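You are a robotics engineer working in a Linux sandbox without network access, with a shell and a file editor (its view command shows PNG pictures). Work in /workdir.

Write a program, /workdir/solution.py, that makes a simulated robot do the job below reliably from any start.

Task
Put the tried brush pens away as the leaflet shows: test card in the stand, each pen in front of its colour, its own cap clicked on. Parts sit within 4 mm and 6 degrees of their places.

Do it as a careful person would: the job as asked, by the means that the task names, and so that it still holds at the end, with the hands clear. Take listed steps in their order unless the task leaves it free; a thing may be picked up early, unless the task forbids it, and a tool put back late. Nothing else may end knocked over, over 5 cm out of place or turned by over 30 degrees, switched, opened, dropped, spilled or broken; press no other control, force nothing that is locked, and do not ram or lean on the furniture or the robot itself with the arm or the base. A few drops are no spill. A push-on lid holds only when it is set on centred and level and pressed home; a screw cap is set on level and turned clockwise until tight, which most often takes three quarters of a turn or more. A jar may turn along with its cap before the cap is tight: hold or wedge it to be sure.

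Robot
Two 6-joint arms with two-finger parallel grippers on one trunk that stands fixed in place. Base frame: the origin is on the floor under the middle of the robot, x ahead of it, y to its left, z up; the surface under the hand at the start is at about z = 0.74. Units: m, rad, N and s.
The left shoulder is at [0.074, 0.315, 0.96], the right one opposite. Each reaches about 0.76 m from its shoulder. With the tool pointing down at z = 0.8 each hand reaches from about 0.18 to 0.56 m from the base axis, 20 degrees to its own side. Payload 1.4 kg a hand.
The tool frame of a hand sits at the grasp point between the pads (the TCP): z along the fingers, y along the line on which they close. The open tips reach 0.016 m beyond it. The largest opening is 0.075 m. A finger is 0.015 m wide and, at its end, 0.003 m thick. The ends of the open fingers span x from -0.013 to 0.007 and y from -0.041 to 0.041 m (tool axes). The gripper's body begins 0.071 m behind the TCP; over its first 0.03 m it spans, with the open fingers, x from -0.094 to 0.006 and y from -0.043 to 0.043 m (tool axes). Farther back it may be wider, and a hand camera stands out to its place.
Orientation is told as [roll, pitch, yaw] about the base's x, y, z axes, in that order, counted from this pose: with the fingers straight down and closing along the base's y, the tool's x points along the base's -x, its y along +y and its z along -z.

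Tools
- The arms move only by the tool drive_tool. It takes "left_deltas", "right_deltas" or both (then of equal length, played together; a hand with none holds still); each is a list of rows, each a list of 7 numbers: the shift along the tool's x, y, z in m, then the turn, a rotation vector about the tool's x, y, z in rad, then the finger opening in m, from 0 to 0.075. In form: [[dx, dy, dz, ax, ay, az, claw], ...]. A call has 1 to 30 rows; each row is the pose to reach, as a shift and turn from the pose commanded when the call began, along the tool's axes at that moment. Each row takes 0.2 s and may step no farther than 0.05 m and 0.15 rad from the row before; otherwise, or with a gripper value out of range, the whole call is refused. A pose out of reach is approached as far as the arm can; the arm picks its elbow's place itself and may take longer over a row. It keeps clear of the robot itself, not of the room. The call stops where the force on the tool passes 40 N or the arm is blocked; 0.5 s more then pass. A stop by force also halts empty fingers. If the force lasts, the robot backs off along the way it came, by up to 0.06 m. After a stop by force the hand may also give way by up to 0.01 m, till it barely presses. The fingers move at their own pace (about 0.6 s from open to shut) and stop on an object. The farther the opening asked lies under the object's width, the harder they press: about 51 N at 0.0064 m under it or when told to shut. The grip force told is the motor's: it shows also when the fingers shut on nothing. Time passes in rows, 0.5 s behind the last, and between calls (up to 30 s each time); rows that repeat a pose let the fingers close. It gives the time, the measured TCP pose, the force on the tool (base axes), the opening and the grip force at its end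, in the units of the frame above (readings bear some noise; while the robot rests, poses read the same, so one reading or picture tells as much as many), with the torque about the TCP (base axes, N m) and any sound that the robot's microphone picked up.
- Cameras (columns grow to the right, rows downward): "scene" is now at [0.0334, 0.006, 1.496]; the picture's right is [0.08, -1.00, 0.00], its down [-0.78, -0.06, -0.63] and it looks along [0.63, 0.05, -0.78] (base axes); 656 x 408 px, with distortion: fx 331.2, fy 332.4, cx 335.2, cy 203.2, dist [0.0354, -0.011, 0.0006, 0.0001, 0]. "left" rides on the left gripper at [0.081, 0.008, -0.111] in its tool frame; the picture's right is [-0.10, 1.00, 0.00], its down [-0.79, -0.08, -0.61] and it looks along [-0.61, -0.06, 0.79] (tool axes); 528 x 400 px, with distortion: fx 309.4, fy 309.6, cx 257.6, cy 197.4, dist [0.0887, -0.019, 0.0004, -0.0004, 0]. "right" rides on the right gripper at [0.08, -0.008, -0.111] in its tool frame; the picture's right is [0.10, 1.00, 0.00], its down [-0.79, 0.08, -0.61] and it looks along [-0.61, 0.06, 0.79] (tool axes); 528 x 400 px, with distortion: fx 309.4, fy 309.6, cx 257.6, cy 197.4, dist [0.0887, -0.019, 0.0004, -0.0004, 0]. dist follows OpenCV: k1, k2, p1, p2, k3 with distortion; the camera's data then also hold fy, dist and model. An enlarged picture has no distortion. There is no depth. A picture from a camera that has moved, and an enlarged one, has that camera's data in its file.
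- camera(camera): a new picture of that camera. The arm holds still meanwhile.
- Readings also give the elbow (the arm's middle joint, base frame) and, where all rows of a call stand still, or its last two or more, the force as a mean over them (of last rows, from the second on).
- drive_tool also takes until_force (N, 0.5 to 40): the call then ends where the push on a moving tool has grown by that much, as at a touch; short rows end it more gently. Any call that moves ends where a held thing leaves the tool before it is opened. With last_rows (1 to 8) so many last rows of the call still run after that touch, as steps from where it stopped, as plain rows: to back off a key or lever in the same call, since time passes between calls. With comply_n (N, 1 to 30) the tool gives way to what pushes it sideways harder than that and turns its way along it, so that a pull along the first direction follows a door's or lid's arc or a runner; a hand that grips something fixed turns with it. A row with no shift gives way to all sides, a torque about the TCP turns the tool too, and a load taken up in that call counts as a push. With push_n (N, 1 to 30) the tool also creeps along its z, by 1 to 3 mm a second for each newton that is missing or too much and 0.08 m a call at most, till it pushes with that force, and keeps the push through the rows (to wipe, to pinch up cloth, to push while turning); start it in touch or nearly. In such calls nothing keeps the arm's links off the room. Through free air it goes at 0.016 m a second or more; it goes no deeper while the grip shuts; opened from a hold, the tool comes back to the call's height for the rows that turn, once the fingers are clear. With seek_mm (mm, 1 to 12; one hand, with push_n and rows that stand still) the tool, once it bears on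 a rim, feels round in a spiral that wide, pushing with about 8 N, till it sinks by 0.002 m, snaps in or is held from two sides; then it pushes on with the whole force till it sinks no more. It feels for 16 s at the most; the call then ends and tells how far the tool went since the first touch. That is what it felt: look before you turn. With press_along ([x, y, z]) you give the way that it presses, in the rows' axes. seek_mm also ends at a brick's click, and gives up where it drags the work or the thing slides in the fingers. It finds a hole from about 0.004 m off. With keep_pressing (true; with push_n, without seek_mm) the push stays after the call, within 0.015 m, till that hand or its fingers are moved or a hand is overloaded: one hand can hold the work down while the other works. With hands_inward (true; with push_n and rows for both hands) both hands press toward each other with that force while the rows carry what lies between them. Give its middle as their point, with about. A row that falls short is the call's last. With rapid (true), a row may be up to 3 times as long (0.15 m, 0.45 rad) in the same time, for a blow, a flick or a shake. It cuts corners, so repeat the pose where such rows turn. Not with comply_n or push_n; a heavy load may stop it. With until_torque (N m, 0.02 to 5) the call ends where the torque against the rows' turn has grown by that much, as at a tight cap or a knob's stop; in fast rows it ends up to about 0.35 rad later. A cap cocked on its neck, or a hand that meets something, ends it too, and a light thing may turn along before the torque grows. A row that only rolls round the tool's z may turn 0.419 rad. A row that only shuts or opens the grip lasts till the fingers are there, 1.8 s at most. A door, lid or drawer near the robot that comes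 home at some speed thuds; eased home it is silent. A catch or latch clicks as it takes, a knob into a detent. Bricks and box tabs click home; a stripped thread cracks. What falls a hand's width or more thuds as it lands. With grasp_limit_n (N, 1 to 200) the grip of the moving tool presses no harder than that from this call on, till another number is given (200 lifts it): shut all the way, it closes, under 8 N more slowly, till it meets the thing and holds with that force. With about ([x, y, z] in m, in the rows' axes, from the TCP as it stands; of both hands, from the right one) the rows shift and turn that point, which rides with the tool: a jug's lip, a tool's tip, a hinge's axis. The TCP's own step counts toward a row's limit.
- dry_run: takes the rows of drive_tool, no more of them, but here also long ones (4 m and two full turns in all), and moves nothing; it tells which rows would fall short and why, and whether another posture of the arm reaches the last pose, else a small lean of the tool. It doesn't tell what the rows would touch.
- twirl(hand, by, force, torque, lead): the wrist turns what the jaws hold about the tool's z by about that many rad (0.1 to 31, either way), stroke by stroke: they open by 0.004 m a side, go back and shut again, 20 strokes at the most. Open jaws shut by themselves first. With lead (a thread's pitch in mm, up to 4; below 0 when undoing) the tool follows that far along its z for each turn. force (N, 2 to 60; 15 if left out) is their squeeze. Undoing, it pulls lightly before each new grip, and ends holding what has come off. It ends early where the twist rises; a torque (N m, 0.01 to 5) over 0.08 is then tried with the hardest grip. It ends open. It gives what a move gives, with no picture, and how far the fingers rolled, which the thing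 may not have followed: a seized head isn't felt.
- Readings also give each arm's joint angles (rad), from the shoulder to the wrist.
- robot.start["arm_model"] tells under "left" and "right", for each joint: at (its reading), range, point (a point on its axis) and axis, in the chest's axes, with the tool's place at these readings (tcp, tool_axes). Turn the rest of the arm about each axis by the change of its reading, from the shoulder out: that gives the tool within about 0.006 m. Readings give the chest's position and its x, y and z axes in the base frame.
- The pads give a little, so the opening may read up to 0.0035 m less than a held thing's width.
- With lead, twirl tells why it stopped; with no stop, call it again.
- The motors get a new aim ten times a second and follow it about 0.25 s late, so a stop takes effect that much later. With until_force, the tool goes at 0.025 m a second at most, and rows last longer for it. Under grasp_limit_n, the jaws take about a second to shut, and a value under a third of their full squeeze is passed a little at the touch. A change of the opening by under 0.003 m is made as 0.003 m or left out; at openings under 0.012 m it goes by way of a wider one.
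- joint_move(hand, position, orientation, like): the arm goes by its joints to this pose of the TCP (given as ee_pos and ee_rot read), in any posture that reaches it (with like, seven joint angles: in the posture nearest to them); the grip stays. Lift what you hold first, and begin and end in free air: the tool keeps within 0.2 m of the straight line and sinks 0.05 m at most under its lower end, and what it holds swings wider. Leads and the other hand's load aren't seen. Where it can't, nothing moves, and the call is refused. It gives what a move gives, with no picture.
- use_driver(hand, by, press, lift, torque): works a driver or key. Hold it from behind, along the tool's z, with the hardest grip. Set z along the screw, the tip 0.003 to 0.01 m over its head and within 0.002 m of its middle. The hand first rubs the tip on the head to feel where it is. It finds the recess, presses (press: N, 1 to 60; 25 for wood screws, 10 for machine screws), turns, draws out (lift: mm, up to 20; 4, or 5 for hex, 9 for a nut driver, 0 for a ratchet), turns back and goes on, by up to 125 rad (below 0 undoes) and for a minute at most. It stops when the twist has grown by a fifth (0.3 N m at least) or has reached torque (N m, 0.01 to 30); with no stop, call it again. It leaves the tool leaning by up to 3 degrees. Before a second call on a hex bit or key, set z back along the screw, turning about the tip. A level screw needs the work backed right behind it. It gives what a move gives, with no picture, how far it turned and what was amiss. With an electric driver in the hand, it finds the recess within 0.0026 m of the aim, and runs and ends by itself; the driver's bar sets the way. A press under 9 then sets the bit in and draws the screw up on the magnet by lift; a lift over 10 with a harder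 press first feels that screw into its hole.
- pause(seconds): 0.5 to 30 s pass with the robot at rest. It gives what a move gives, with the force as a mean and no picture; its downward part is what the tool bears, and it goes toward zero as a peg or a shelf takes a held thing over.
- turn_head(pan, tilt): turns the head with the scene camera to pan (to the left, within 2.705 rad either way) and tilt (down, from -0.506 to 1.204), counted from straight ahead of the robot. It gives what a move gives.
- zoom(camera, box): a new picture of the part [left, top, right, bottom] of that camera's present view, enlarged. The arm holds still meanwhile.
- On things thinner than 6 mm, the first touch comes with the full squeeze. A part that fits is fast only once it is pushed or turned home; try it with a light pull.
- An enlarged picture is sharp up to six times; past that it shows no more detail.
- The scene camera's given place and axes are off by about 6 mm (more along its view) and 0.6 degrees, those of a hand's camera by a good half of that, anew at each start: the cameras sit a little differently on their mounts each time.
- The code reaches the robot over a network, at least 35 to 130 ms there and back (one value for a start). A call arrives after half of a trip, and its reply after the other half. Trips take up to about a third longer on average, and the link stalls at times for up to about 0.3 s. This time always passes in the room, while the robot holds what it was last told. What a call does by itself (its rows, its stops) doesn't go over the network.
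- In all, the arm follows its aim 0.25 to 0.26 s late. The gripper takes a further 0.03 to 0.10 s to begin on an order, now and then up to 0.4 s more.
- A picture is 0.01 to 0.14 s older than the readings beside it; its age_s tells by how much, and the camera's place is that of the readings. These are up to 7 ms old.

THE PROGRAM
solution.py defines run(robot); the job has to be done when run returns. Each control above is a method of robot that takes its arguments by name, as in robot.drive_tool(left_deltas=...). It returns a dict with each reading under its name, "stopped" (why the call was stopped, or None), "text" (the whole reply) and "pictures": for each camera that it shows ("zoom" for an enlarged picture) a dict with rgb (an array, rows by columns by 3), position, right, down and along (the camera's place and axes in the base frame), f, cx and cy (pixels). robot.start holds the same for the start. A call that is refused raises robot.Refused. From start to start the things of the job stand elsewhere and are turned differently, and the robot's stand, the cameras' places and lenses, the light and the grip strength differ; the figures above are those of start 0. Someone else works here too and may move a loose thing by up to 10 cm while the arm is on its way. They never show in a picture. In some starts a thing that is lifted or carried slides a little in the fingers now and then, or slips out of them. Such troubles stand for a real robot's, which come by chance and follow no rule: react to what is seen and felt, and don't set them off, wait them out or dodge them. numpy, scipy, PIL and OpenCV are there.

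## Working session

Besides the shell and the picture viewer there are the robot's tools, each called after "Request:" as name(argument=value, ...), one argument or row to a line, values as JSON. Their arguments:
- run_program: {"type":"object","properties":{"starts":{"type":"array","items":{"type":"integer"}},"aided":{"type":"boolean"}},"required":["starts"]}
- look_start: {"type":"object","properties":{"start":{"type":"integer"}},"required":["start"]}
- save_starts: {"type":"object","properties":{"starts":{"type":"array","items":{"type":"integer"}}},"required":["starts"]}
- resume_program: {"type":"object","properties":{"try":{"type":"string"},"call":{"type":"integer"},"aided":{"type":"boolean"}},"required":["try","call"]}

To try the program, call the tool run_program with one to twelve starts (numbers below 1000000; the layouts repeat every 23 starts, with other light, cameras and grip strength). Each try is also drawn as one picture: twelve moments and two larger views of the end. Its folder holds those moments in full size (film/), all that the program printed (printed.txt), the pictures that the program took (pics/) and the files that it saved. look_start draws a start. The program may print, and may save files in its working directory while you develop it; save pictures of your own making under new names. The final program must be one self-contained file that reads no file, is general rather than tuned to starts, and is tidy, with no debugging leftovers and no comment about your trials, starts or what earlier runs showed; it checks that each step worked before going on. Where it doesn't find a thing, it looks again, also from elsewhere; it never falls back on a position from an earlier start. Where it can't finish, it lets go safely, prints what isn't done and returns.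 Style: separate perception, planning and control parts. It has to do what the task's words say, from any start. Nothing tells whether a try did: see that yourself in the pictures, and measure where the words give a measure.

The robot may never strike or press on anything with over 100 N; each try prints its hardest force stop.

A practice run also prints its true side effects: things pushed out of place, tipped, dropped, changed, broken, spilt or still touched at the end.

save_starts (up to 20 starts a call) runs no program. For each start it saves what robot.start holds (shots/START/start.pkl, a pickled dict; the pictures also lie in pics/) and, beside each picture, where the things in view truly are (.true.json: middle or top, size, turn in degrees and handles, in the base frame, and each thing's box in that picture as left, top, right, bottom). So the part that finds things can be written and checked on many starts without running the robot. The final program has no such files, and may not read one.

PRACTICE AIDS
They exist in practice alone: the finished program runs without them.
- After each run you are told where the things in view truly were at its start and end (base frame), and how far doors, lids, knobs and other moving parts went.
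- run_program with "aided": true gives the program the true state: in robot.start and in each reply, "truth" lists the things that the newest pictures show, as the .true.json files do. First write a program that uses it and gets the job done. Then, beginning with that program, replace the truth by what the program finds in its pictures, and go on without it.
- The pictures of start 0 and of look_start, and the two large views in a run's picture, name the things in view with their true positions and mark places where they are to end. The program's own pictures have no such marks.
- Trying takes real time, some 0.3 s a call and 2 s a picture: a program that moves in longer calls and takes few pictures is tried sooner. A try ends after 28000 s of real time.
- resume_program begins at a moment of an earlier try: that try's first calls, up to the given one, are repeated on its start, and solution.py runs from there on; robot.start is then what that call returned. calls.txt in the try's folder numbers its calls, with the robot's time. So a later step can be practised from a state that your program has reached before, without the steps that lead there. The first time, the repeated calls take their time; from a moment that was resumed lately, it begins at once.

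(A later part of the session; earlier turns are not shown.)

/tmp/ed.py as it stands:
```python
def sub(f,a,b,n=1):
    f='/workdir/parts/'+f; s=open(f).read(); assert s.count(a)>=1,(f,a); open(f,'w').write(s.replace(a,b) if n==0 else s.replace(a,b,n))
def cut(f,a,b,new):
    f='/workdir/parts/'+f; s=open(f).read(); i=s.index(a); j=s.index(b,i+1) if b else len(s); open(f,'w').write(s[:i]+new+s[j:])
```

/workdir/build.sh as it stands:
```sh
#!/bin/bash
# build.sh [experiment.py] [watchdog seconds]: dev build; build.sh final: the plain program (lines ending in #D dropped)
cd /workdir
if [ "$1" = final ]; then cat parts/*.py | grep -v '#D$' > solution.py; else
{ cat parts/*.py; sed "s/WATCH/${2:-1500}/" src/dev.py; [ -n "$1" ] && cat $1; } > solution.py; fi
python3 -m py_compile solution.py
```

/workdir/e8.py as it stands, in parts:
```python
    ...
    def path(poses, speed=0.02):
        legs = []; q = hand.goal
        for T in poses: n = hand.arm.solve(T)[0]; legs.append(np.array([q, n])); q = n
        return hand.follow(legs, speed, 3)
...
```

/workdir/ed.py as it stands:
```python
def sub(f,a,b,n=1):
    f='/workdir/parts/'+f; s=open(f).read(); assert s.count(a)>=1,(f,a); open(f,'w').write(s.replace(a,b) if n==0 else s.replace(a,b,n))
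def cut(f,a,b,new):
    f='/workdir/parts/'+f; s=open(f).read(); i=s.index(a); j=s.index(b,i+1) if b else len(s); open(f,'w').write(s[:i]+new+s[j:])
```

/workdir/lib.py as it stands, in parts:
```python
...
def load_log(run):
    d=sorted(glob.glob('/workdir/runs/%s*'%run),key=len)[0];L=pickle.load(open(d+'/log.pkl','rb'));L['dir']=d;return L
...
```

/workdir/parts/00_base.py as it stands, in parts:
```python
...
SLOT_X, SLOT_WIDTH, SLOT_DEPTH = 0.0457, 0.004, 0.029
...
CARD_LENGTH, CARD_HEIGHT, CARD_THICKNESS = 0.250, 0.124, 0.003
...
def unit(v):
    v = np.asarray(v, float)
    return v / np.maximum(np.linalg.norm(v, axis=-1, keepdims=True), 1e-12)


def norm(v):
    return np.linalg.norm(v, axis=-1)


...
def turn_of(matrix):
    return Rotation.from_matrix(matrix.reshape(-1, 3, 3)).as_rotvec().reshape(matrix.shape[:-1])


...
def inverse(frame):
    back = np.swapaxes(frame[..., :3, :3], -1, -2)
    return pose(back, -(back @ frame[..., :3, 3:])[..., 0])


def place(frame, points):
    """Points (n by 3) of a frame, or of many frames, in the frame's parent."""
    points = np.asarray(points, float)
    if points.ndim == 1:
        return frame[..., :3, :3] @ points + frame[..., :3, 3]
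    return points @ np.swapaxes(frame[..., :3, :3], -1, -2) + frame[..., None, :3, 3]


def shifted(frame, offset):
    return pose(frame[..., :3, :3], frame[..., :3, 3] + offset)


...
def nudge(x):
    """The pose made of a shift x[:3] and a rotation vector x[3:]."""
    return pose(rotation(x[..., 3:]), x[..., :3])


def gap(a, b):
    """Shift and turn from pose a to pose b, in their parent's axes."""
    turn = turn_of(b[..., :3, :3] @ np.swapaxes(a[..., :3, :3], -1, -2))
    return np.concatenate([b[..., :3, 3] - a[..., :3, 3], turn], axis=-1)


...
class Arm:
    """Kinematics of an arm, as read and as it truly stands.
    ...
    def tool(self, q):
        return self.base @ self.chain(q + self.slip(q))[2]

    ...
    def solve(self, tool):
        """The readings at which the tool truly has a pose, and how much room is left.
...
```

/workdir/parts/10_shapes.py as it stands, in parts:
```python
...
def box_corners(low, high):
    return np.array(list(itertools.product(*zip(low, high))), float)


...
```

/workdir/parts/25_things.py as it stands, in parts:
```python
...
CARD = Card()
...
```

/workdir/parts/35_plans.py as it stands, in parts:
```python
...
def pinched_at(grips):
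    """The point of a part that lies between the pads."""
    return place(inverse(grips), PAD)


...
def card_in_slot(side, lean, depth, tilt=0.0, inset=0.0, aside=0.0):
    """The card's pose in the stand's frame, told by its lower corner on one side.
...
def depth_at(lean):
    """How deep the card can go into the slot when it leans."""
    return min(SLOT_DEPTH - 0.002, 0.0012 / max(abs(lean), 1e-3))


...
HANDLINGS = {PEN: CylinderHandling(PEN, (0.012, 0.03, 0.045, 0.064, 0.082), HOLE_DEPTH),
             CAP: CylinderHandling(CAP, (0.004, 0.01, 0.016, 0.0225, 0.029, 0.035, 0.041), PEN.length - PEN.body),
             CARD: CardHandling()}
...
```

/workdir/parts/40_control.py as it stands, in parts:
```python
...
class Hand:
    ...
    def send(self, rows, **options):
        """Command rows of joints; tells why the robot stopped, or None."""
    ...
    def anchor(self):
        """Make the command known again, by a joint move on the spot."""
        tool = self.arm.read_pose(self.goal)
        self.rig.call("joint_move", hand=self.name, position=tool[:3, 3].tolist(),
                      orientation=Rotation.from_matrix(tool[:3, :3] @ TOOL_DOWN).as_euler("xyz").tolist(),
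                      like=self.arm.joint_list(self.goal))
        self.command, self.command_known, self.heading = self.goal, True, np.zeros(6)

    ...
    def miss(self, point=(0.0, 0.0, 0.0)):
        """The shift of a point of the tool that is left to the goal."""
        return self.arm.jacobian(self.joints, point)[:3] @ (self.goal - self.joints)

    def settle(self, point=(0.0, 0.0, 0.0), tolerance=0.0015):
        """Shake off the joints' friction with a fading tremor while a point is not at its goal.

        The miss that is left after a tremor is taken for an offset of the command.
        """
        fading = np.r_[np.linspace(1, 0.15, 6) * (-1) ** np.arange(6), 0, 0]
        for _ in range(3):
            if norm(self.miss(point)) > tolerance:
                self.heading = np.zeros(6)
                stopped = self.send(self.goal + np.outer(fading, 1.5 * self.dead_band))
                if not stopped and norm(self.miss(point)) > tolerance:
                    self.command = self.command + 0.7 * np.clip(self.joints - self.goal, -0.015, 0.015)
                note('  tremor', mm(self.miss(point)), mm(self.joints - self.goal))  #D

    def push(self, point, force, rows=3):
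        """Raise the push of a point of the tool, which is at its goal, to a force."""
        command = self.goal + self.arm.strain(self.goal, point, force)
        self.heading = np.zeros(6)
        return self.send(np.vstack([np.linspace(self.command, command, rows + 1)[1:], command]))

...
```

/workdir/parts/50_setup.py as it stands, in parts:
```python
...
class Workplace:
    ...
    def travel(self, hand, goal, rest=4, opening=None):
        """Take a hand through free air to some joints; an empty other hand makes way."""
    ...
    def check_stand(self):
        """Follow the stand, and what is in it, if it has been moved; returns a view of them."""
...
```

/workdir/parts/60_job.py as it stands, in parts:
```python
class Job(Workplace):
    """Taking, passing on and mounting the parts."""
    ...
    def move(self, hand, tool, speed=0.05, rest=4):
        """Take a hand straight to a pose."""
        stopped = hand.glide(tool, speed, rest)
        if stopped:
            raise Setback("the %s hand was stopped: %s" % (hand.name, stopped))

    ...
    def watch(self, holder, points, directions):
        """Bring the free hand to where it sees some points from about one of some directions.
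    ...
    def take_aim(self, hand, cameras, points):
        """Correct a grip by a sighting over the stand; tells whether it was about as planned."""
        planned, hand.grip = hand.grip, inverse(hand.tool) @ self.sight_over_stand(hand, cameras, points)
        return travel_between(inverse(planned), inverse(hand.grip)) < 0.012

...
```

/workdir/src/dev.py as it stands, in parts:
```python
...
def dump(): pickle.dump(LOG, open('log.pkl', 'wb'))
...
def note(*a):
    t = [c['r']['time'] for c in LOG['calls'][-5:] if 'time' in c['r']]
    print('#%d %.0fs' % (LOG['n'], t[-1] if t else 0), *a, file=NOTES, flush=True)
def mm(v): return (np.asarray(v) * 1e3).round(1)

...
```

```bash
cd /workdir && cat > /tmp/e.py <<'EOF'
from ed import *
cut('40_control.py', '''    def settle(self''', '''    def push(self''', '''    def tremble(self):
        """Shake off friction with a fading tremor about the goal."""
        fading = np.r_[np.linspace(1, 0.15, 6) * (-1) ** np.arange(6), 0, 0]
        self.heading = np.zeros(6)
        return self.send(self.goal + np.outer(fading, 1.5 * self.dead_band))

    def settle(self, point=(0.0, 0.0, 0.0), tolerance=0.0015):
        """Bring a point of the tool to its goal in free air.

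        A miss that is left after a tremor is taken for an offset of the command.
        """
        for _ in range(3):
            if norm(self.miss(point)) > tolerance and not self.tremble() and norm(self.miss(point)) > tolerance:
                self.command = self.command + 0.7 * np.clip(self.joints - self.goal, -0.015, 0.015)
                note('  offset', mm(self.miss(point)), mm(self.joints - self.goal))  #D

''')
EOF
PYTHONPATH=. python3 /tmp/e.py; cat > e13.py <<'EOF'
class Done(Exception): pass
def slot_in(self, hand, tool):
    card, handling = hand.load, HANDLINGS[CARD]
    near = 1.0 if pinched_at(hand.grip)[1] >= 0 else -1.0
    lean = -turn_of((inverse(self.stand) @ tool @ hand.grip)[:3, :3])[1]
    self.travel(hand, hand.arm.solve(self.stand @ card_in_slot(near, lean, -0.012, handling.TILT, handling.INSET) @ inverse(hand.grip))[0])
    points = place(self.stand, box_corners([0, -0.08 * near, 0], [SLOT_X, near * CARD_LENGTH / 2, 0.115]))
    cameras = self.watch(hand, points, [self.stand[:3, :3] @ unit([-0.55, -0.75 * near, 0.35])])
    cameras.remove(hand.name)
    D = depth_at(lean)
    V = dict(B=(1, 4, 0.008, 0.65, (0.0015, 0.0025, 0.0035), 0), C=(1, 3, 0.004, 0.65, (0.001, 0.002, 0.003), 1),
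             D=(-1, 3, 0.005, 0.8, (0.001, 0.002, 0.003), 1), E=(1, 1.5, 0.002, 0.7, (0.0005, 0.0015, 0.0025), 1))
    for name in 'BCDE' * 4:
        sg, tilt, inset, share, presses, shake = V[name]; side = near * sg; tilt = math.radians(tilt)
        corners = np.outer([side, -side], [0, CARD_LENGTH / 2, 0]); tilted = (tilt, inset); deep = min(share * D, 0.006)
        def at(*a): return self.stand @ card_in_slot(side, lean, *a) @ inverse(hand.grip)
        def where():
            c = place(inverse(self.stand) @ hand.tool @ hand.grip, corners); return c
        log = []; ok = False
        try:
            if not hand.command_known: hand.anchor()
            self.move(hand, at(-0.012, *tilted), 0.03)
            self.take_aim(hand, cameras, points)
            self.move(hand, at(-0.006, *tilted, 0.003), 0.03)
            hand.settle(place(hand.grip, corners[0]), 0.002)
            self.move(hand, [at(min(d, D), *tilted, a) for d, a in handling.SWEEPS], 0.012)
            for press in (*presses, 0):
                self.take_aim(hand, cameras, points); c = where(); depths = -c[:, 2]
                log.append('(%.1f %.1f y%.1f x%.1f)' % (*(depths * 1e3), (side * c[0, 1] - 0.125) * 1e3, (c[1, 0] - SLOT_X) * 1e3))
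                if depths[0] < 0.0008 or depths[1] > 0.0008 or not press: break
                self.move(hand, [at(deep, 0.8 * tilt, -press), at(deep, -0.008, 0.0005 - press)], 0.02)
                if shake: hand.tremble()
            ok = depths.min() > 0.0008
        except Setback as e: log.append(str(e)[:50])
        note('TRY', name, '%.0f' % np.degrees(lean), 'OK' if ok else '--', *log)
        try:
            self.move(hand, shifted(hand.tool, 0.016 * (hand.tool @ hand.grip)[:3, 2] - [0.001, 0, 0]), 0.03)
            self.check_stand()
        except Setback as e: note('LIFT', str(e)[:50])
    raise Done
Job.slot_in = slot_in
_run = run
def run(robot):
    try: _run(robot)
    except Done: pass
    except Exception: print(traceback.format_exc()[-400:]); note(traceback.format_exc()[-900:])
    finally: dump()
EOF
./build.sh e13.py 9000
```

```text
(no output)
```

Request:
run_program(
  starts=[231,233,235,247,250],
  aided=true,
)

```text
start 231: the program ran to its end; ended at 666 s after 360 calls; force stops 0; side effects: brush card is still touched; picture: runs/022_start231/film.png
truly, at the start (base frame, m): pen test card middle [0.689, -0.364, 0.808], turned -80.0 degrees; red brush pen middle [0.534, 0.358, 0.76], turned -81.0 degrees; orange brush pen middle [0.559, 0.2, 0.76], turned -81.0 degrees; green brush pen middle [0.527, 0.397, 0.76], turned -81.0 degrees; blue brush pen middle [0.553, 0.239, 0.76], turned -81.0 degrees; purple brush pen middle [0.54, 0.318, 0.76], turned -81.0 degrees; red pen cap middle [0.42, -0.228, 0.77], turned -94.0 degrees; orange pen cap middle [0.455, -0.182, 0.756], turned -124.0 degrees; yellow pen cap middle [0.424, -0.178, 0.77], turned -94.0 degrees; green pen cap middle [0.459, -0.225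, 0.756], turned 33.0 degrees; blue pen cap middle [0.409, -0.124, 0.756], turned 157.0 degrees; purple pen cap middle [0.468, -0.147, 0.756], turned -157.0 degrees; notched pen rest middle [0.526, 0.296, 0.749], turned -81.0 degrees; wooden peg board middle [0.449, -0.18, 0.75], turned -94.0 degrees; pink pen stand middle [0.65, -0.02, 0.76], turned -90.0 degrees
truly, at the end (base frame, m): pen test card middle [0.645, -0.027, 0.855], turned -90.0 degrees; red brush pen middle [0.534, 0.358, 0.76], turned -81.0 degrees; orange brush pen middle [0.559, 0.2, 0.76], turned -81.0 degrees; yellow brush pen middle [0.546, 0.279, 0.76], turned -81.0 degrees; green brush pen middle [0.527, 0.397, 0.76], turned -81.0 degrees; blue brush pen middle [0.553, 0.239, 0.76], turned -81.0 degrees; purple brush pen middle [0.54, 0.318, 0.76], turned -81.0 degrees; red pen cap middle [0.42, -0.228, 0.77], turned -94.0 degrees; orange pen cap middle [0.455, -0.182, 0.756], turned -124.0 degrees; yellow pen cap middle [0.424, -0.178, 0.77], turned -94.0 degrees; green pen cap middle [0.459, -0.225, 0.756], turned 33.0 degrees; blue pen cap middle [0.409, -0.124, 0.756], turned 157.0 degrees; purple pen cap middle [0.468, -0.147, 0.756], turned -157.0 degrees; pink pen stand middle [0.642, -0.025, 0.76], turned -90.0 degrees; notched pen rest middle [0.526, 0.296, 0.749], turned -81.0 degrees; wooden peg board middle [0.449, -0.18, 0.75], turned -94.0 degrees

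start 233: the program ran to its end; ended at 620 s after 319 calls; force stops 0; side effects: brush card is still touched; picture: runs/022_start233/film.png
truly, at the start (base frame, m): pen test card middle [0.743, -0.272, 0.808], turned -62.0 degrees; red brush pen middle [0.539, 0.331, 0.76], turned -102.0 degrees; orange brush pen middle [0.507, 0.175, 0.76], turned -102.0 degrees; yellow brush pen middle [0.523, 0.253, 0.76], turned -102.0 degrees; green brush pen middle [0.547, 0.371, 0.76], turned -102.0 degrees; blue brush pen middle [0.515, 0.214, 0.76], turned -102.0 degrees; purple brush pen middle [0.531, 0.292, 0.76], turned -102.0 degrees; red pen cap middle [0.417, -0.206, 0.77], turned -87.0 degrees; orange pen cap middle [0.464, -0.153, 0.77], turned -87.0 degrees; yellow pen cap middle [0.414, -0.156, 0.77], turned -87.0 degrees; green pen cap middle [0.452, -0.227, 0.755], turned -129.0 degrees; blue pen cap middle [0.411, -0.106, 0.77], turned -87.0 degrees; purple pen cap middle [0.461, -0.104, 0.77], turned -87.0 degrees; notched pen rest middle [0.51, 0.276, 0.749], turned -102.0 degrees; wooden peg board middle [0.439, -0.155, 0.75], turned -87.0 degrees
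truly, at the end (base frame, m): pen test card middle [0.666, 0.025, 0.849], turned -93.0 degrees; red brush pen middle [0.539, 0.331, 0.76], turned -102.0 degrees; orange brush pen middle [0.507, 0.175, 0.76], turned -102.0 degrees; yellow brush pen middle [0.523, 0.253, 0.76], turned -102.0 degrees; green brush pen middle [0.547, 0.371, 0.76], turned -102.0 degrees; blue brush pen middle [0.515, 0.214, 0.76], turned -102.0 degrees; purple brush pen middle [0.531, 0.292, 0.76], turned -102.0 degrees; red pen cap middle [0.417, -0.206, 0.77], turned -87.0 degrees; orange pen cap middle [0.464, -0.153, 0.77], turned -87.0 degrees; yellow pen cap middle [0.414, -0.156, 0.77], turned -87.0 degrees; green pen cap middle [0.452, -0.227, 0.755], turned -129.0 degrees; blue pen cap middle [0.411, -0.106, 0.77], turned -87.0 degrees; purple pen cap middle [0.461, -0.104, 0.77], turned -87.0 degrees; pink pen stand middle [0.646, 0.028, 0.76], turned -92.0 degrees; notched pen rest middle [0.51, 0.276, 0.749], turned -102.0 degrees; wooden card rest middle [0.74, -0.274, 0.751], turned -48.0 degrees

start 235: the program ran to its end; ended at 662 s after 361 calls; force stops 0; side effects: brush card is still touched; picture: runs/022_start235/film.png
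truly, at the start (base frame, m): pen test card middle [0.74, -0.35, 0.808], turned -85.0 degrees; red brush pen middle [0.578, 0.38, 0.76], turned -79.0 degrees; orange brush pen middle [0.61, 0.223, 0.76], turned -79.0 degrees; yellow brush pen middle [0.594, 0.302, 0.76], turned -79.0 degrees; green brush pen middle [0.57, 0.42, 0.76], turned -79.0 degrees; blue brush pen middle [0.602, 0.263, 0.76], turned -79.0 degrees; purple brush pen middle [0.586, 0.341, 0.76], turned -79.0 degrees; red pen cap middle [0.492, -0.204, 0.756], turned -55.0 degrees; orange pen cap middle [0.531, -0.161, 0.77], turned -90.0 degrees; yellow pen cap middle [0.481, -0.161, 0.77], turned -90.0 degrees; green pen cap middle [0.531, -0.211, 0.77], turned -90.0 degrees; blue pen cap middle [0.475, -0.095, 0.756], turned -91.0 degrees; purple pen cap middle [0.521, -0.097, 0.756], turned -22.0 degrees; notched pen rest middle [0.572, 0.318, 0.749], turned -79.0 degrees
truly, at the end (base frame, m): pen test card middle [0.652, -0.022, 0.851], turned -88.0 degrees; red brush pen middle [0.578, 0.38, 0.76], turned -79.0 degrees; orange brush pen middle [0.61, 0.223, 0.76], turned -79.0 degrees; yellow brush pen middle [0.594, 0.302, 0.76], turned -79.0 degrees; green brush pen middle [0.57, 0.42, 0.76], turned -79.0 degrees; blue brush pen middle [0.602, 0.263, 0.76], turned -79.0 degrees; purple brush pen middle [0.586, 0.341, 0.76], turned -79.0 degrees; red pen cap middle [0.492, -0.204, 0.756], turned -55.0 degrees; orange pen cap middle [0.531, -0.161, 0.77], turned -90.0 degrees; yellow pen cap middle [0.481, -0.161, 0.77], turned -90.0 degrees; green pen cap middle [0.531, -0.211, 0.77], turned -90.0 degrees; blue pen cap middle [0.475, -0.095, 0.756], turned -91.0 degrees; purple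 pen cap middle [0.521, -0.097, 0.756], turned -22.0 degrees; pink pen stand middle [0.644, -0.018, 0.76], turned -88.0 degrees; leaflet middle [0.83, 0.125, 0.873], turned -88.0 degrees; wooden peg board middle [0.506, -0.161, 0.75], turned -90.0 degrees

start 247: the program ran to its end; ended at 620 s after 329 calls; force stops 0; side effects: brush card is still touched; picture: runs/022_start247/film.png
truly, at the start (base frame, m): pen test card middle [0.732, -0.27, 0.808], turned -65.0 degrees; red brush pen middle [0.597, 0.399, 0.76], turned -97.0 degrees; orange brush pen middle [0.578, 0.241, 0.76], turned -97.0 degrees; yellow brush pen middle [0.587, 0.32, 0.76], turned -97.0 degrees; green brush pen middle [0.601, 0.439, 0.76], turned -97.0 degrees; blue brush pen middle [0.583, 0.28, 0.76], turned -97.0 degrees; purple brush pen middle [0.592, 0.36, 0.76], turned -97.0 degrees; red pen cap middle [0.444, -0.278, 0.77], turned -60.0 degrees; orange pen cap middle [0.462, -0.21, 0.77], turned -60.0 degrees; yellow pen cap middle [0.418, -0.235, 0.77], turned -60.0 degrees; green pen cap middle [0.529, -0.323, 0.748], turned -65.0 degrees; blue pen cap middle [0.393, -0.192, 0.77], turned -60.0 degrees; purple pen cap middle [0.436, -0.166, 0.77], turned -60.0 degrees; wooden peg board middle [0.44, -0.222, 0.75], turned -60.0 degrees; notched pen rest middle [0.572, 0.342, 0.749], turned -97.0 degrees
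truly, at the end (base frame, m): pen test card middle [0.621, 0.031, 0.856], turned -90.0 degrees; red brush pen middle [0.597, 0.399, 0.76], turned -97.0 degrees; orange brush pen middle [0.578, 0.241, 0.76], turned -97.0 degrees; yellow brush pen middle [0.587, 0.32, 0.76], turned -97.0 degrees; green brush pen middle [0.601, 0.439, 0.76], turned -97.0 degrees; blue brush pen middle [0.583, 0.28, 0.76], turned -97.0 degrees; purple brush pen middle [0.592, 0.36, 0.76], turned -97.0 degrees; red pen cap middle [0.444, -0.278, 0.77], turned -60.0 degrees; orange pen cap middle [0.462, -0.21, 0.77], turned -60.0 degrees; yellow pen cap middle [0.418, -0.235, 0.77], turned -60.0 degrees; green pen cap middle [0.529, -0.323, 0.748], turned -65.0 degrees; blue pen cap middle [0.393, -0.192, 0.77], turned -60.0 degrees; purple pen cap middle [0.436, -0.166, 0.77], turned -60.0 degrees; pink pen stand middle [0.6, 0.029, 0.76], turned -91.0 degrees; wooden card rest middle [0.738, -0.267, 0.751], turned -50.0 degrees; wooden peg board middle [0.44, -0.222, 0.75], turned -60.0 degrees

start 250: the program ran to its end; ended at 676 s after 336 calls; force stops 0; side effects: brush card is still touched; picture: runs/022_start250/film.png
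truly, at the start (base frame, m): pen test card middle [0.775, -0.343, 0.808], turned -79.0 degrees; red brush pen middle [0.556, 0.361, 0.76], turned -101.0 degrees; orange brush pen middle [0.525, 0.204, 0.76], turned -101.0 degrees; yellow brush pen middle [0.541, 0.283, 0.76], turned -101.0 degrees; green brush pen middle [0.564, 0.401, 0.76], turned -101.0 degrees; blue brush pen middle [0.533, 0.244, 0.76], turned -101.0 degrees; purple brush pen middle [0.548, 0.322, 0.76], turned -101.0 degrees; red pen cap middle [0.472, -0.273, 0.77], turned -69.0 degrees; orange pen cap middle [0.501, -0.209, 0.77], turned -69.0 degrees; yellow pen cap middle [0.454, -0.227, 0.77], turned -69.0 degrees; green pen cap middle [0.519, -0.255, 0.77], turned -69.0 degrees; blue pen cap middle [0.454, -0.178, 0.756], turned -97.0 degrees; purple pen cap middle [0.483, -0.162, 0.77], turned -69.0 degrees; notched pen rest middle [0.527, 0.306, 0.749], turned -101.0 degrees; wooden peg board middle [0.477, -0.218, 0.75], turned -69.0 degrees
truly, at the end (base frame, m): pen test card middle [0.663, -0.014, 0.856], turned -89.0 degrees; red brush pen middle [0.556, 0.361, 0.76], turned -101.0 degrees; orange brush pen middle [0.525, 0.204, 0.76], turned -101.0 degrees; yellow brush pen middle [0.541, 0.283, 0.76], turned -101.0 degrees; green brush pen middle [0.564, 0.401, 0.76], turned -101.0 degrees; blue brush pen middle [0.533, 0.244, 0.76], turned -101.0 degrees; purple brush pen middle [0.548, 0.322, 0.76], turned -101.0 degrees; red pen cap middle [0.472, -0.273, 0.77], turned -69.0 degrees; orange pen cap middle [0.501, -0.209, 0.77], turned -69.0 degrees; yellow pen cap middle [0.454, -0.227, 0.77], turned -69.0 degrees; green pen cap middle [0.519, -0.255, 0.77], turned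 -69.0 degrees; blue pen cap middle [0.454, -0.178, 0.756], turned -97.0 degrees; purple pen cap middle [0.483, -0.162, 0.77], turned -69.0 degrees; pink pen stand middle [0.648, -0.02, 0.76], turned -90.0 degrees; leaflet middle [0.858, 0.14, 0.873], turned -96.0 degrees; wooden peg board middle [0.477, -0.218, 0.75], turned -69.0 degrees
```

```bash
cd /workdir; for v in B C D E; do for s in 231 233 235 247 250; do grep -h "TRY $v" runs/022_start$s/notes.txt | cut -d' ' -f4- | sed "s/^/$s /" | cut -c1-120; done; done; grep -h "LIFT\|SETB" runs/022_*/notes.txt | cut -c1-100
```

```text
231 B 18 -- (3.9 -12.8 y-8.2 x-4.4) (1.9 -1.3 y-7.3 x0.0) (-0.6 -1.0 y0.7 x3.4)
231 B 18 -- (3.9 -12.8 y-8.2 x-4.1) (3.7 -1.5 y-8.1 x-1.0) out of the right hand's reach
231 B 18 -- (3.8 -12.2 y-7.0 x-4.3) (2.5 -1.0 y-5.8 x-0.8) (0.7 -1.1 y-2.0 x-0.8)
231 B 18 -- (-0.7 -18.3 y-7.8 x-4.7)
233 B 6 OK (8.3 -5.5 y-7.9 x1.0) (7.4 8.6 y1.0 x0.9)
233 B 6 -- (-0.4 -18.3 y-10.3 x-0.4)
233 B 6 -- (0.6 -16.7 y-8.4 x0.1)
233 B 6 -- (8.0 -8.7 y-7.0 x0.8) (9.8 -1.1 y-4.2 x0.5) (9.5 -1.0 y-4.2 x0.2) out of the right hand's reach
235 B 15 -- (2.5 -1.9 y-8.2 x-1.2) (0.7 0.0 y1.0 x-0.5)
235 B 15 OK (2.2 -14.9 y-8.3 x-5.9) (3.0 4.6 y1.0 x1.1)
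235 B 15 -- (3.3 -15.5 y-8.4 x-5.7) (-2.7 -2.4 y2.6 x3.8)
235 B 15 -- (4.4 -14.6 y-9.2 x-4.0) (-0.9 -0.6 y-4.7 x1.0)
247 B 6 -- (-0.6 -19.1 y-9.8 x3.9)
247 B 6 -- (-0.6 -18.5 y-10.1 x2.4)
247 B 6 -- (-0.5 -18.8 y-6.3 x9.3)
247 B 6 -- (-0.5 -17.7 y-10.0 x5.8)
250 B 12 OK (5.7 -9.7 y-3.8 x-1.0) (4.9 2.2 y0.8 x-0.4)
250 B 12 -- (-0.7 -18.0 y-4.0 x6.7)
250 B 12 OK (4.4 -12.9 y-6.0 x-2.4) (5.5 5.5 y1.0 x0.7)
250 B 12 -- (-0.7 -18.4 y-4.9 x9.2)
231 C 18 -- (3.8 -5.0 y-2.4 x-1.5) (-4.0 -3.0 y2.6 x6.7)
231 C 18 -- (-0.6 -16.6 y-3.5 x0.1)
231 C 18 -- (3.6 -1.6 y-1.3 x-0.9) (-1.1 -1.2 y1.5 x-1.4)
231 C 18 -- (2.3 -10.5 y-3.3 x-4.0) (-0.1 0.5 y-0.7 x0.9)
233 C 6 OK (6.1 -6.6 y-2.3 x1.1) (6.6 8.2 y1.0 x0.6)
233 C 6 -- (-2.6 -15.4 y-3.3 x5.8)
233 C 6 -- (-0.4 -12.7 y-4.2 x-1.1)
233 C 6 OK (9.3 -0.9 y-2.4 x0.1) (8.1 9.4 y-0.3 x0.8)
235 C 15 OK (3.6 -9.2 y-2.2 x-2.1) (4.0 4.6 y0.9 x1.0)
235 C 15 -- (-0.9 -14.8 y-5.1 x-1.8)
235 C 15 -- (2.2 -11.6 y-3.6 x-5.4) (-0.8 -0.9 y2.6 x3.0)
235 C 15 OK (3.4 -11.4 y-3.2 x-4.5) (1.7 2.7 y0.5 x1.1)
247 C 6 -- (-0.6 -13.3 y-2.8 x9.2)
247 C 6 -- (-0.6 -14.5 y-3.4 x5.8)
247 C 6 -- (-0.5 -12.5 y-4.3 x6.1)
247 C 6 -- (-0.6 -14.5 y-2.8 x7.4)
250 C 12 -- (-0.7 -13.1 y1.1 x7.4)
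250 C 12 -- (-0.7 -13.4 y1.1 x15.2)
250 C 12 OK (5.8 -7.2 y-1.7 x-1.6) (5.0 3.1 y0.9 x-0.0)
250 C 12 -- (5.5 -7.0 y-2.7 x-1.8) (3.5 -2.1 y-0.7 x-1.5) (-0.9 -1.2 y4.0 x-0.7)
231 D 18 -- (-1.5 -10.1 y-2.1 x-5.1)
231 D 18 OK (2.8 -3.7 y-2.6 x-0.2) (4.0 3.0 y-0.6 x0.5)
231 D 18 -- (-0.0 -11.1 y-2.5 x-3.4)
231 D 18 OK (1.5 -9.0 y-2.9 x-3.4) (1.8 2.6 y0.6 x0.9)
233 D 6 -- out of the right hand's reach
233 D 6 -- out of the right hand's reach
233 D 6 -- out of the right hand's reach
233 D 6 -- out of the right hand's reach
235 D 15 OK (1.4 -10.8 y-3.2 x-1.8) (3.3 4.3 y0.9 x0.9)
235 D 15 OK (1.6 -10.9 y-3.2 x-2.6) (1.9 2.5 y1.0 x1.0)
235 D 15 -- (2.4 -9.5 y-3.7 x-2.1) (-0.2 4.0 y0.9 x0.9)
235 D 15 -- (3.1 -7.5 y-1.7 x-0.4) (-0.5 4.1 y1.0 x0.8)
247 D 6 -- (-1.0 -13.2 y-3.3 x8.4)
247 D 6 OK (4.4 -8.2 y-2.5 x-0.1) (6.8 10.7 y0.9 x0.2)
247 D 6 OK (2.2 -10.6 y-3.2 x-0.5) (1.1 2.6 y0.9 x0.2)
247 D 6 OK (8.0 -4.2 y-3.4 x-1.2) (7.1 8.9 y1.0 x0.3)
250 D 12 -- (-4.6 -16.1 y1.6 x-1.8)
250 D 12 -- (2.3 -9.7 y-1.2 x-1.9) (-8.8 -3.9 y9.8 x3.1)
250 D 12 -- (-0.6 -12.6 y-0.7 x1.4)
250 D 12 -- (-3.3 -14.8 y-0.9 x4.1)
231 E 18 OK (3.1 -4.3 y-3.6 x-1.1) (1.3 1.1 y-0.8 x0.9)
231 E 18 OK (3.8 -5.7 y-1.2 x-1.7) (2.3 3.7 y-0.7 x0.8)
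231 E 18 -- (0.6 -5.0 y-1.2 x-2.0)
231 E 18 -- (3.8 -1.8 y-2.1 x-1.0) (-3.0 -2.7 y1.8 x3.9)
233 E 6 -- (-0.5 -7.9 y0.4 x4.4)
233 E 6 -- (-2.4 -9.2 y-0.3 x9.6)
233 E 6 OK (8.7 4.3 y0.4 x0.4)
233 E 6 OK (7.3 3.6 y0.8 x0.3)
235 E 15 -- (3.4 -2.0 y-2.4 x-0.1) (-0.7 0.2 y1.0 x1.5)
235 E 15 OK (4.3 -1.7 y-2.2 x0.1) (3.2 3.9 y1.0 x0.9)
235 E 15 OK (4.5 -2.4 y-1.7 x1.0) (4.2 4.4 y0.4 x1.0)
235 E 15 OK (3.3 -3.3 y-2.5 x-1.3) (3.9 4.1 y-0.3 x0.9)
247 E 6 -- (-0.6 -8.7 y-1.9 x5.6)
247 E 6 OK (4.8 -0.6 y-1.6 x-0.1) (7.8 9.6 y-0.8 x0.1)
247 E 6 -- (-0.6 -8.6 y-1.8 x9.0)
247 E 6 -- (-0.6 -10.8 y-4.1 x5.4)
250 E 12 OK (5.3 1.2 y12.2 x23.1)
250 E 12 -- (-0.8 -5.9 y6.6 x13.1)
250 E 12 OK (3.9 0.9 y9.1 x23.3)
250 E 12 -- (-0.8 -7.1 y7.6 x15.6)
```

```bash
cd /workdir && for s in 247 250; do awk '/mount /{f=1} f' runs/022_start$s/notes.txt | head -34 | cut -d' ' -f1,3- | cut -c1-135; echo; done
```

```text
#115 mount right 0.48 y-91 z116 a80.3 f-1
#120   sight s0.3:80/80 l0.3:103/103 2 [-2.2 -9.7  4.5 -0.4 -4.5  7.7] err[0 0 2] tilt 7.3/7
#122   offset [ 2.6 -2.3  4.8] [  3.8  -6.8  41.6 -66.6  -2.7  39.4]
#123   offset [-3.1  0.6 -2.1] [-1.5  2.3 -8.9 -7.4 -1.7  7.5]
#124   offset [1.7 0.9 5.4] [ -1.5  11.7  -6.9  16.5   3.  -14.7]
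#128   sight s0.3:80/80 l0.3:110/110 1 [-0.7 -0.6 -0.7 -0.6  1.3  3.3] err[0 0 1] tilt 8.6/9
#128 TRY B 6 -- (-0.6 -19.1 y-9.8 x3.9)
#130 stand [-0.  -0.   0.2]
#133   sight s0.3:82/82 l0.3:110/110 1 [ 0.4  2.4  2.4 -4.4  0.5  2.7] err[0 0 1] tilt 6.6/7
#135   offset [-0.1 -0.3  2.4] [ -0.    0.6  12.6 -27.7   0.   16.8]
#136   offset [2.3 0.4 0. ] [ 0.  -8.5 14.3  1.7 -0.8 -2.8]
#141   sight s0.3:82/82 l0.3:111/111 1 [ 0.3 -2.3 -2.3  2.9  5.7 -2. ] err[0 0 1] tilt 8.8/9
#141 TRY C 6 -- (-0.6 -13.3 y-2.8 x9.2)
#143 stand [-0.  -0.  -0.1]
#146   sight s0.3:82/82 l0.3:103/103 1 [ 0.5  0.7 -0.   1.3  3.7  4. ] err[1 0 2] tilt 7.8/8
#152   sight s0.3:81/81 l0.3:111/111 1 [ 0.  -1.1  0.1  2.1 -3.6  0.3] err[1 0 1] tilt 8.3/9
#152 TRY D 6 -- (-1.0 -13.2 y-3.3 x8.4)
#154 stand [-0.  0.  0.]
#157   sight s0.3:82/82 l0.3:112/112 1 [ 0.   2.4  2.3 -6.   1.6  0.5] err[0 0 1] tilt 6.3/7
#159   offset [-5.5  0.  -5.1] [ -0.4   4.3 -24.6   6.3  -2.4  -4.6]
#160   offset [-4.6 -0.2 -4.1] [ -0.2   0.8 -12.9  -4.6  -1.8   0.5]
#165   sight s0.3:82/82 l0.3:111/111 1 [-1.2 -2.3 -2.6  3.5  1.  -3.9] err[0 0 1] tilt 7.9/8
#165 TRY E 6 -- (-0.6 -8.7 y-1.9 x5.6)
#167 stand [0.  0.  0.1]
#170   sight s0.3:81/81 l0.3:107/107 1 [-0.2  1.3  0.2 -0.5  2.4  1.4] err[0 0 2] tilt 6.5/7
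#172   offset [-1.9 -0.7 -4. ] [ -0.6  -7.    7.6 -24.2   4.2  12.7]
#173   offset [ 1.9 -1.7  1.3] [  1.6  -2.1  12.6 -12.1   6.9   0.8]
#174   offset [-2.3 -0.9 -1.9] [  0.5   1.   -4.3 -10.1   1.6   3.9]
#178   sight s0.3:80/80 l0.3:110/110 1 [-0.5 -0.9  0.9 -2.6  1.7 -5.3] err[0 0 1] tilt 9.1/10
#178 TRY B 6 -- (-0.6 -18.5 y-10.1 x2.4)
#180 stand [-0.  -0.  -0.3]
#183   sight s0.3:82/82 l0.3:110/110 1 [ 0.3  1.8  1.4 -0.7  0.9  4.1] err[0 0 1] tilt 6.4/7
#185   offset [1.7 0.7 2.3] [ 0.5  1.4  1.4  7.  -5.  -0.6]
#186   offset [-1.8  0.7 -3. ] [  0.2   8.6 -36.5  48.   -4.3 -23.9]

#122 mount left 2.21 y92 z117 a-85.3 f+1
#127   sight s0.3:110/110 r0.3:118/118 1 [  1.7   2.1  -3.3 -15.1   0.9  -1.6] err[0 0 1] tilt 12.3/13
#129   offset [ 2.6 -0.8  3.4] [ 0.2 -4.  10.7 20.2  1.8 14.3]
#130   offset [ 1.5 -0.1  2.1] [-0.4  3.1 -6.2 21.9  1.8  7.7]
#131   offset [-1.8  0.4 -1.5] [ -0.1   4.6  -6.3 -21.8   2.1 -16.7]
#135   sight s0.3:108/108 r0.3:119/119 1 [ 1.5  1.8 -3.4 -7.4  8.4 -4.8] err[1 0 2] tilt 11.7/12
#138   sight s0.3:103/103 r0.3:120/120 1 [  5.1   5.   -6.2 -16.1  -6.7  -3.6] err[0 0 1] tilt 11.4/12
#138 TRY B 12 OK (5.7 -9.7 y-3.8 x-1.0) (4.9 2.2 y0.8 x-0.4)
#140 stand [-0.7  0.2 -3.7]
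#143   sight s0.3:104/104 r0.3:120/120 2 [-5.2 -7.6  9.9 22.8  0.   4.2] err[0 0 1] tilt 12.0/13
#145   offset [ 3.4 -0.3  3.3] [  0.2  -6.7  24.1 -12.8  -0.5  -8.1]
#146   offset [-0.9 -0.8 -1.8] [ 1.  -3.  -5.6 24.2 -0.5 21. ]
#147   offset [ 1.3 -0.1  3.4] [-0.   3.9  2.7  0.7  0.1  1.3]
#151   sight s0.3:106/106 r0.3:119/119 1 [ 1.   3.8 -6.  -7.7  2.8  5.7] err[0 0 1] tilt 13.2/14
#151 TRY C 12 -- (-0.7 -13.1 y1.1 x7.4)
#153 stand [ 0.1 -0.   0.3]
#156   sight s0.3:98/98 r0.3:120/120 1 [  9.2   8.   -9.7 -16.6   3.8 -10.2] err[0 0 1] tilt 11.9/12
#158   offset [-1.7 -0.7 -2.3] [ -0.1  31.3 -75.9  42.8   4.5   2.2]
#159   offset [-3.  -1.3 -3.1] [  1.5  28.1 -69.2  35.5   3.4   1.5]
#160   offset [-1.2  0.3 -4.2] [ -1.6  -3.  -13.7  25.6   3.2  25.6]
#163   sight s0.3:98/98 r0.3:120/120 1 [-2.5 -2.4  4.   6.2 -3.2 -1.9] err[ 0 -1  1] tilt 13.2/14
#163 TRY D 12 -- (-4.6 -16.1 y1.6 x-1.8)
#165 stand [ 0.   0.  -0.1]
#168   sight s0.3:102/102 r0.3:118/118 2 [ -8.6 -10.8  14.8  24.1  -3.3   6.1] err[0 0 1] tilt 12.1/13
#170   offset [-1.3  2.6 -6.8] [ -1.2 -18.7  36.9 -87.6  -8.1 -57.6]
#171   offset [-2.1  1.5 -2.5] [ -0.6   6.3  -9.1 -32.7  -4.6 -28.3]
#172   offset [-4.3  1.2 -4.4] [  0.   -0.3   0.7 -42.6  -4.  -21.5]
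#176   sight s0.3:103/103 r0.3:118/118 1 [  4.3   6.5 -12.  -18.7  12.5   6.7] err[-1  0  2] tilt 15.0/15
#176 TRY E 12 OK (5.3 1.2 y12.2 x23.1)
#178 stand [-0.  -0.   0.2]
#181   sight s0.3:102/102 r0.3:113/113 1 [-5.3 -4.1  6.4  8.5 -3.6 -1.8] err[0 0 1] tilt 12.6/13
#183   offset [-2.8 -0.3 -1.2] [  0.8   9.6 -20.4   2.7  -0.2   2.9]
#188   sight s0.3:105/105 r0.3:117/117 1 [ 2.4  2.4 -4.9 -3.4  3.2  1.6] err[-1  0  1] tilt 14.7/15
#188 TRY B 12 -- (-0.7 -18.0 y-4.0 x6.7)
```

```bash
cd /workdir && cat > /tmp/a.py <<'EOF'
import sys; sys.path.insert(0,'/workdir')
from lib import *
L=load_log(sys.argv[1]);h=sys.argv[2];arm=Arm(h);C={c['n']:c for c in L['calls']}
g0=None
for e in L['views']:
    if e['camera']=='scene' and int(sys.argv[3])<=e['n']<=int(sys.argv[4]):
        arm.errors=e['errors'][h];q=e['joints'][h];T=arm.tool(q)
        if g0 is None: g0=e['loads'][h][1]
        x=[x for x in e['truth'] if x['name']=='pen test card'][0]
        r=[C[k]['r'] for k in range(e['n']-3,e['n']+1) if h+'_ft_force' in C[k]['r']][-1]
        print(e['n'],(q*1e3).round().astype(int),'true-model',((np.array(x['centre'])-place(T@g0,CARD.middle))*1e3).round(1),x['tilt'],x['yaw'],r[h+'_ft_force'],r[h+'_torque'])
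EOF
OMP_NUM_THREADS=1 python3 /tmp/a.py 022_start250 left 124 200
```

```text
126 [ -100  1351   721  -408 -1465   278] true-model [-0.4  2.4 -2.1] 13 -90.0 [-5.9, 0.1, 1.0] [0.03, -0.01, 0.03]
134 [ -107  1408   661  -391 -1472   289] true-model [ 1.6  6.3 -4.5] 12 -91.0 [0.0, 0.2, 2.1] [0.12, 0.11, 0.02]
137 [ -125  1414   456   319 -1447   801] true-model [ 8.9 13.2 -6.3] 12 -90.0 [-5.5, -1.9, 1.1] [-0.34, 0.08, 0.11]
140 [ -126  1333   565   295 -1452   802] true-model [ 6.4 10.4 -6.6] 12 -91.0 [4.3, -0.9, -0.6] [0.08, 0.0, 0.02]
142 [ -119  1294   733  -103 -1480   543] true-model [-0.8  2.2 -3.4] 13 -92.0 [4.7, -0.8, -0.4] [0.06, -0.01, 0.05]
150 [ -105  1389   621  -173 -1470   471] true-model [ 4.   8.2 -3.9] 14 -90.0 [-2.5, -0.6, 2.5] [0.11, -0.02, 0.02]
153 [ -105  1333   670  -140 -1469   497] true-model [ 2.2  6.4 -5.3] 13 -91.0 [-1.0, -0.2, 0.6] [0.06, -0.01, -0.03]
155 [ -131  1396   332   623 -1386   958] true-model [14.3 20.  -9.1] 12 -88.0 [1.5, -1.2, -0.5] [0.0, 0.04, -0.04]
162 [ -151  1359   425   546 -1388   965] true-model [11.6 15.5 -6.8] 14 -90.0 [-3.4, -0.9, -0.4] [0.05, -0.01, -0.03]
165 [ -154  1276   531   503 -1389   941] true-model [ 9.2 13.  -7.8] 13 -90.0 [5.7, 0.9, 0.8] [0.07, 0.03, -0.03]
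167 [ -129  1265   754   -56 -1456   586] true-model [-3.7 -0.6 -3.4] 13 -92.0 [4.3, -1.5, 0.0] [0.04, 0.05, 0.03]
175 [ -102  1398   564    44 -1445   672] true-model [ 7.4 12.1 -6.3] 15 -89.0 [2.1, -1.0, -0.1] [0.05, -0.14, 0.0]
178 [ -102  1333   653    10 -1440   674] true-model [ 2.3  8.4 -6.1] 16 -89.0 [5.9, 0.0, 0.0] [0.03, 0.02, -0.02]
180 [ -119  1345   759  -564 -1471   159] true-model [ 0.3  4.6 -2.3] 13 -91.0 [-4.0, 0.0, 0.8] [0.04, 0.04, 0.01]
187 [ -109  1441   626  -534 -1476   190] true-model [ 4.8 10.1 -4.5] 15 -91.0 [1.0, 0.1, 3.4] [0.17, -0.02, 0.03]
190 [ -110  1361   724  -550 -1468   190] true-model [ 1.   6.4 -4.2] 15 -91.0 [-3.9, -1.0, 0.9] [0.08, 0.0, -0.03]
192 [ -115  1330   747  -354 -1469   337] true-model [-1.7  3.5 -4.7] 12 -91.0 [-1.5, 0.1, -0.6] [0.04, -0.01, 0.0]
199 [ -105  1407   634  -342 -1458   340] true-model [ 5.3  9.2 -4.9] 14 -89.0 [-4.7, 1.3, 1.5] [0.1, -0.03, 0.01]
```

```bash
cd /workdir && cat > t22.py <<'EOF'
import sys; sys.path.insert(0,'/workdir')
from lib import *
def data(run,h,a):
    L=load_log(run);V=[e for e in L['views'] if e['n']>=a and h in e['loads']];arm=Arm(h);arm.errors=V[0]['errors'][h].copy();D=[]
    for e,f in zip(V,V[1:]):
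        if abs(e['loads'][h][1]-f['loads'][h][1]).max()>1e-9: D.append((e['n'],e['joints'][h],arm.tool(e['joints'][h])@f['loads'][h][1]))
    return arm,D,V[0]['loads'][h][1]
if __name__=='__main__':
    arm,D,g0=data(sys.argv[1],sys.argv[2],int(sys.argv[3]));e0=arm.errors.copy()
    Q=np.array([d[1] for d in D]);F=np.array([d[2] for d in D]);print(len(D),(e0*1e3).round(1))
    def res(x,w=1):
        arm.errors=e0+x[:24]*Arm.ERROR_SPREAD*w
        m=gap(arm.tool(Q)@g0@nudge(x[24:]*0.01),F);return np.r_[(m/([.001]*3+[.004]*3)).ravel(),x[:24],x[24:]*.3]
    for w in (1e-6,1):
        x=least_squares(res,np.zeros(30),args=(w,)).x;r=res(x,w)[:-30].reshape(-1,6)*[1,1,1,4,4,4];print('rms',np.sqrt((r**2).mean(0)).round(1))
        print(((arm.errors-e0)*1e3).round(1))
    for d,m in list(zip(D,r))[:14]: print(d[0],(d[1]*1e3).round().astype(int),m.round(1))
EOF
OMP_NUM_THREADS=1 python3 t22.py 022_start250 left 124
```

```text
38 [ -5.9   2.1   1.3   6.4 -11.3   0.6   1.  -16.8   5.3 -50.5  -5.3 -24.7  -0.    1.4   0.3   8.7   4.9   9.    2.    1.1   3.2   0.6  -0.1  -2.1]
rms [5.1 5.6 2.4 6.  4.4 9.4]
[-0.  0.  0. -0.  0.  0.  0. -0. -0. -0.  0.  0. -0. -0.  0.  0.  0.  0.  0.  0.  0.  0.  0.  0.]
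rms [2.1 3.8 1.3 5.5 3.2 7.2]
[ -16.9  -24.7   70.4   17.5  -32.6   42.2   75.   -72.   145.  -114.5  -10.9  -50.9   -0.    -0.1    0.9    1.5    5.9    0.     0.     0.     0.     0.     0.     0. ]
127 [ -100  1351   721  -408 -1465   278] [ 1.  -2.2  1.  -6.   0.9 -5.4]
135 [ -107  1408   661  -391 -1472   289] [ 2.3  1.7 -1.   0.7  5.3  3.4]
138 [ -125  1414   456   319 -1447   801] [ 2.7  3.2 -0.8 -4.9  1.7 11.4]
143 [ -119  1294   733  -103 -1480   543] [-0.5 -3.2  1.2 -4.1  2.7 -7. ]
151 [ -105  1389   621  -173 -1470   471] [ 1.2  1.6 -0.  -4.2 -2.7  1.9]
156 [ -131  1396   332   623 -1386   958] [ 4.6  6.7 -2.   4.9 -4.6  9.1]
163 [ -151  1359   425   546 -1388   965] [-0.   1.6  0.4 -1.1 -2.   3.2]
168 [ -129  1265   754   -56 -1456   586] [ -3.6  -7.3   1.9  -1.4   2.1 -13.7]
176 [ -102  1398   564    44 -1445   672] [-1.3  2.4 -1.7  3.5 -6.2  6.5]
181 [ -119  1345   759  -564 -1471   159] [3.2 1.9 1.1 0.6 1.2 2.6]
188 [ -109  1441   626  -534 -1476   190] [ 0.9  5.1 -1.1 -1.3 -0.4  7.1]
193 [ -115  1330   747  -354 -1469   337] [ 0.2 -0.7 -0.5  5.6  1.9 -4. ]
200 [ -105  1407   634  -342 -1458   340] [ 1.4  3.8 -1.7  6.  -2.4  7.5]
205 [ -131  1381   358   569 -1396   931] [ 3.4  7.1 -1.6 14.  -4.9 10.4]
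```

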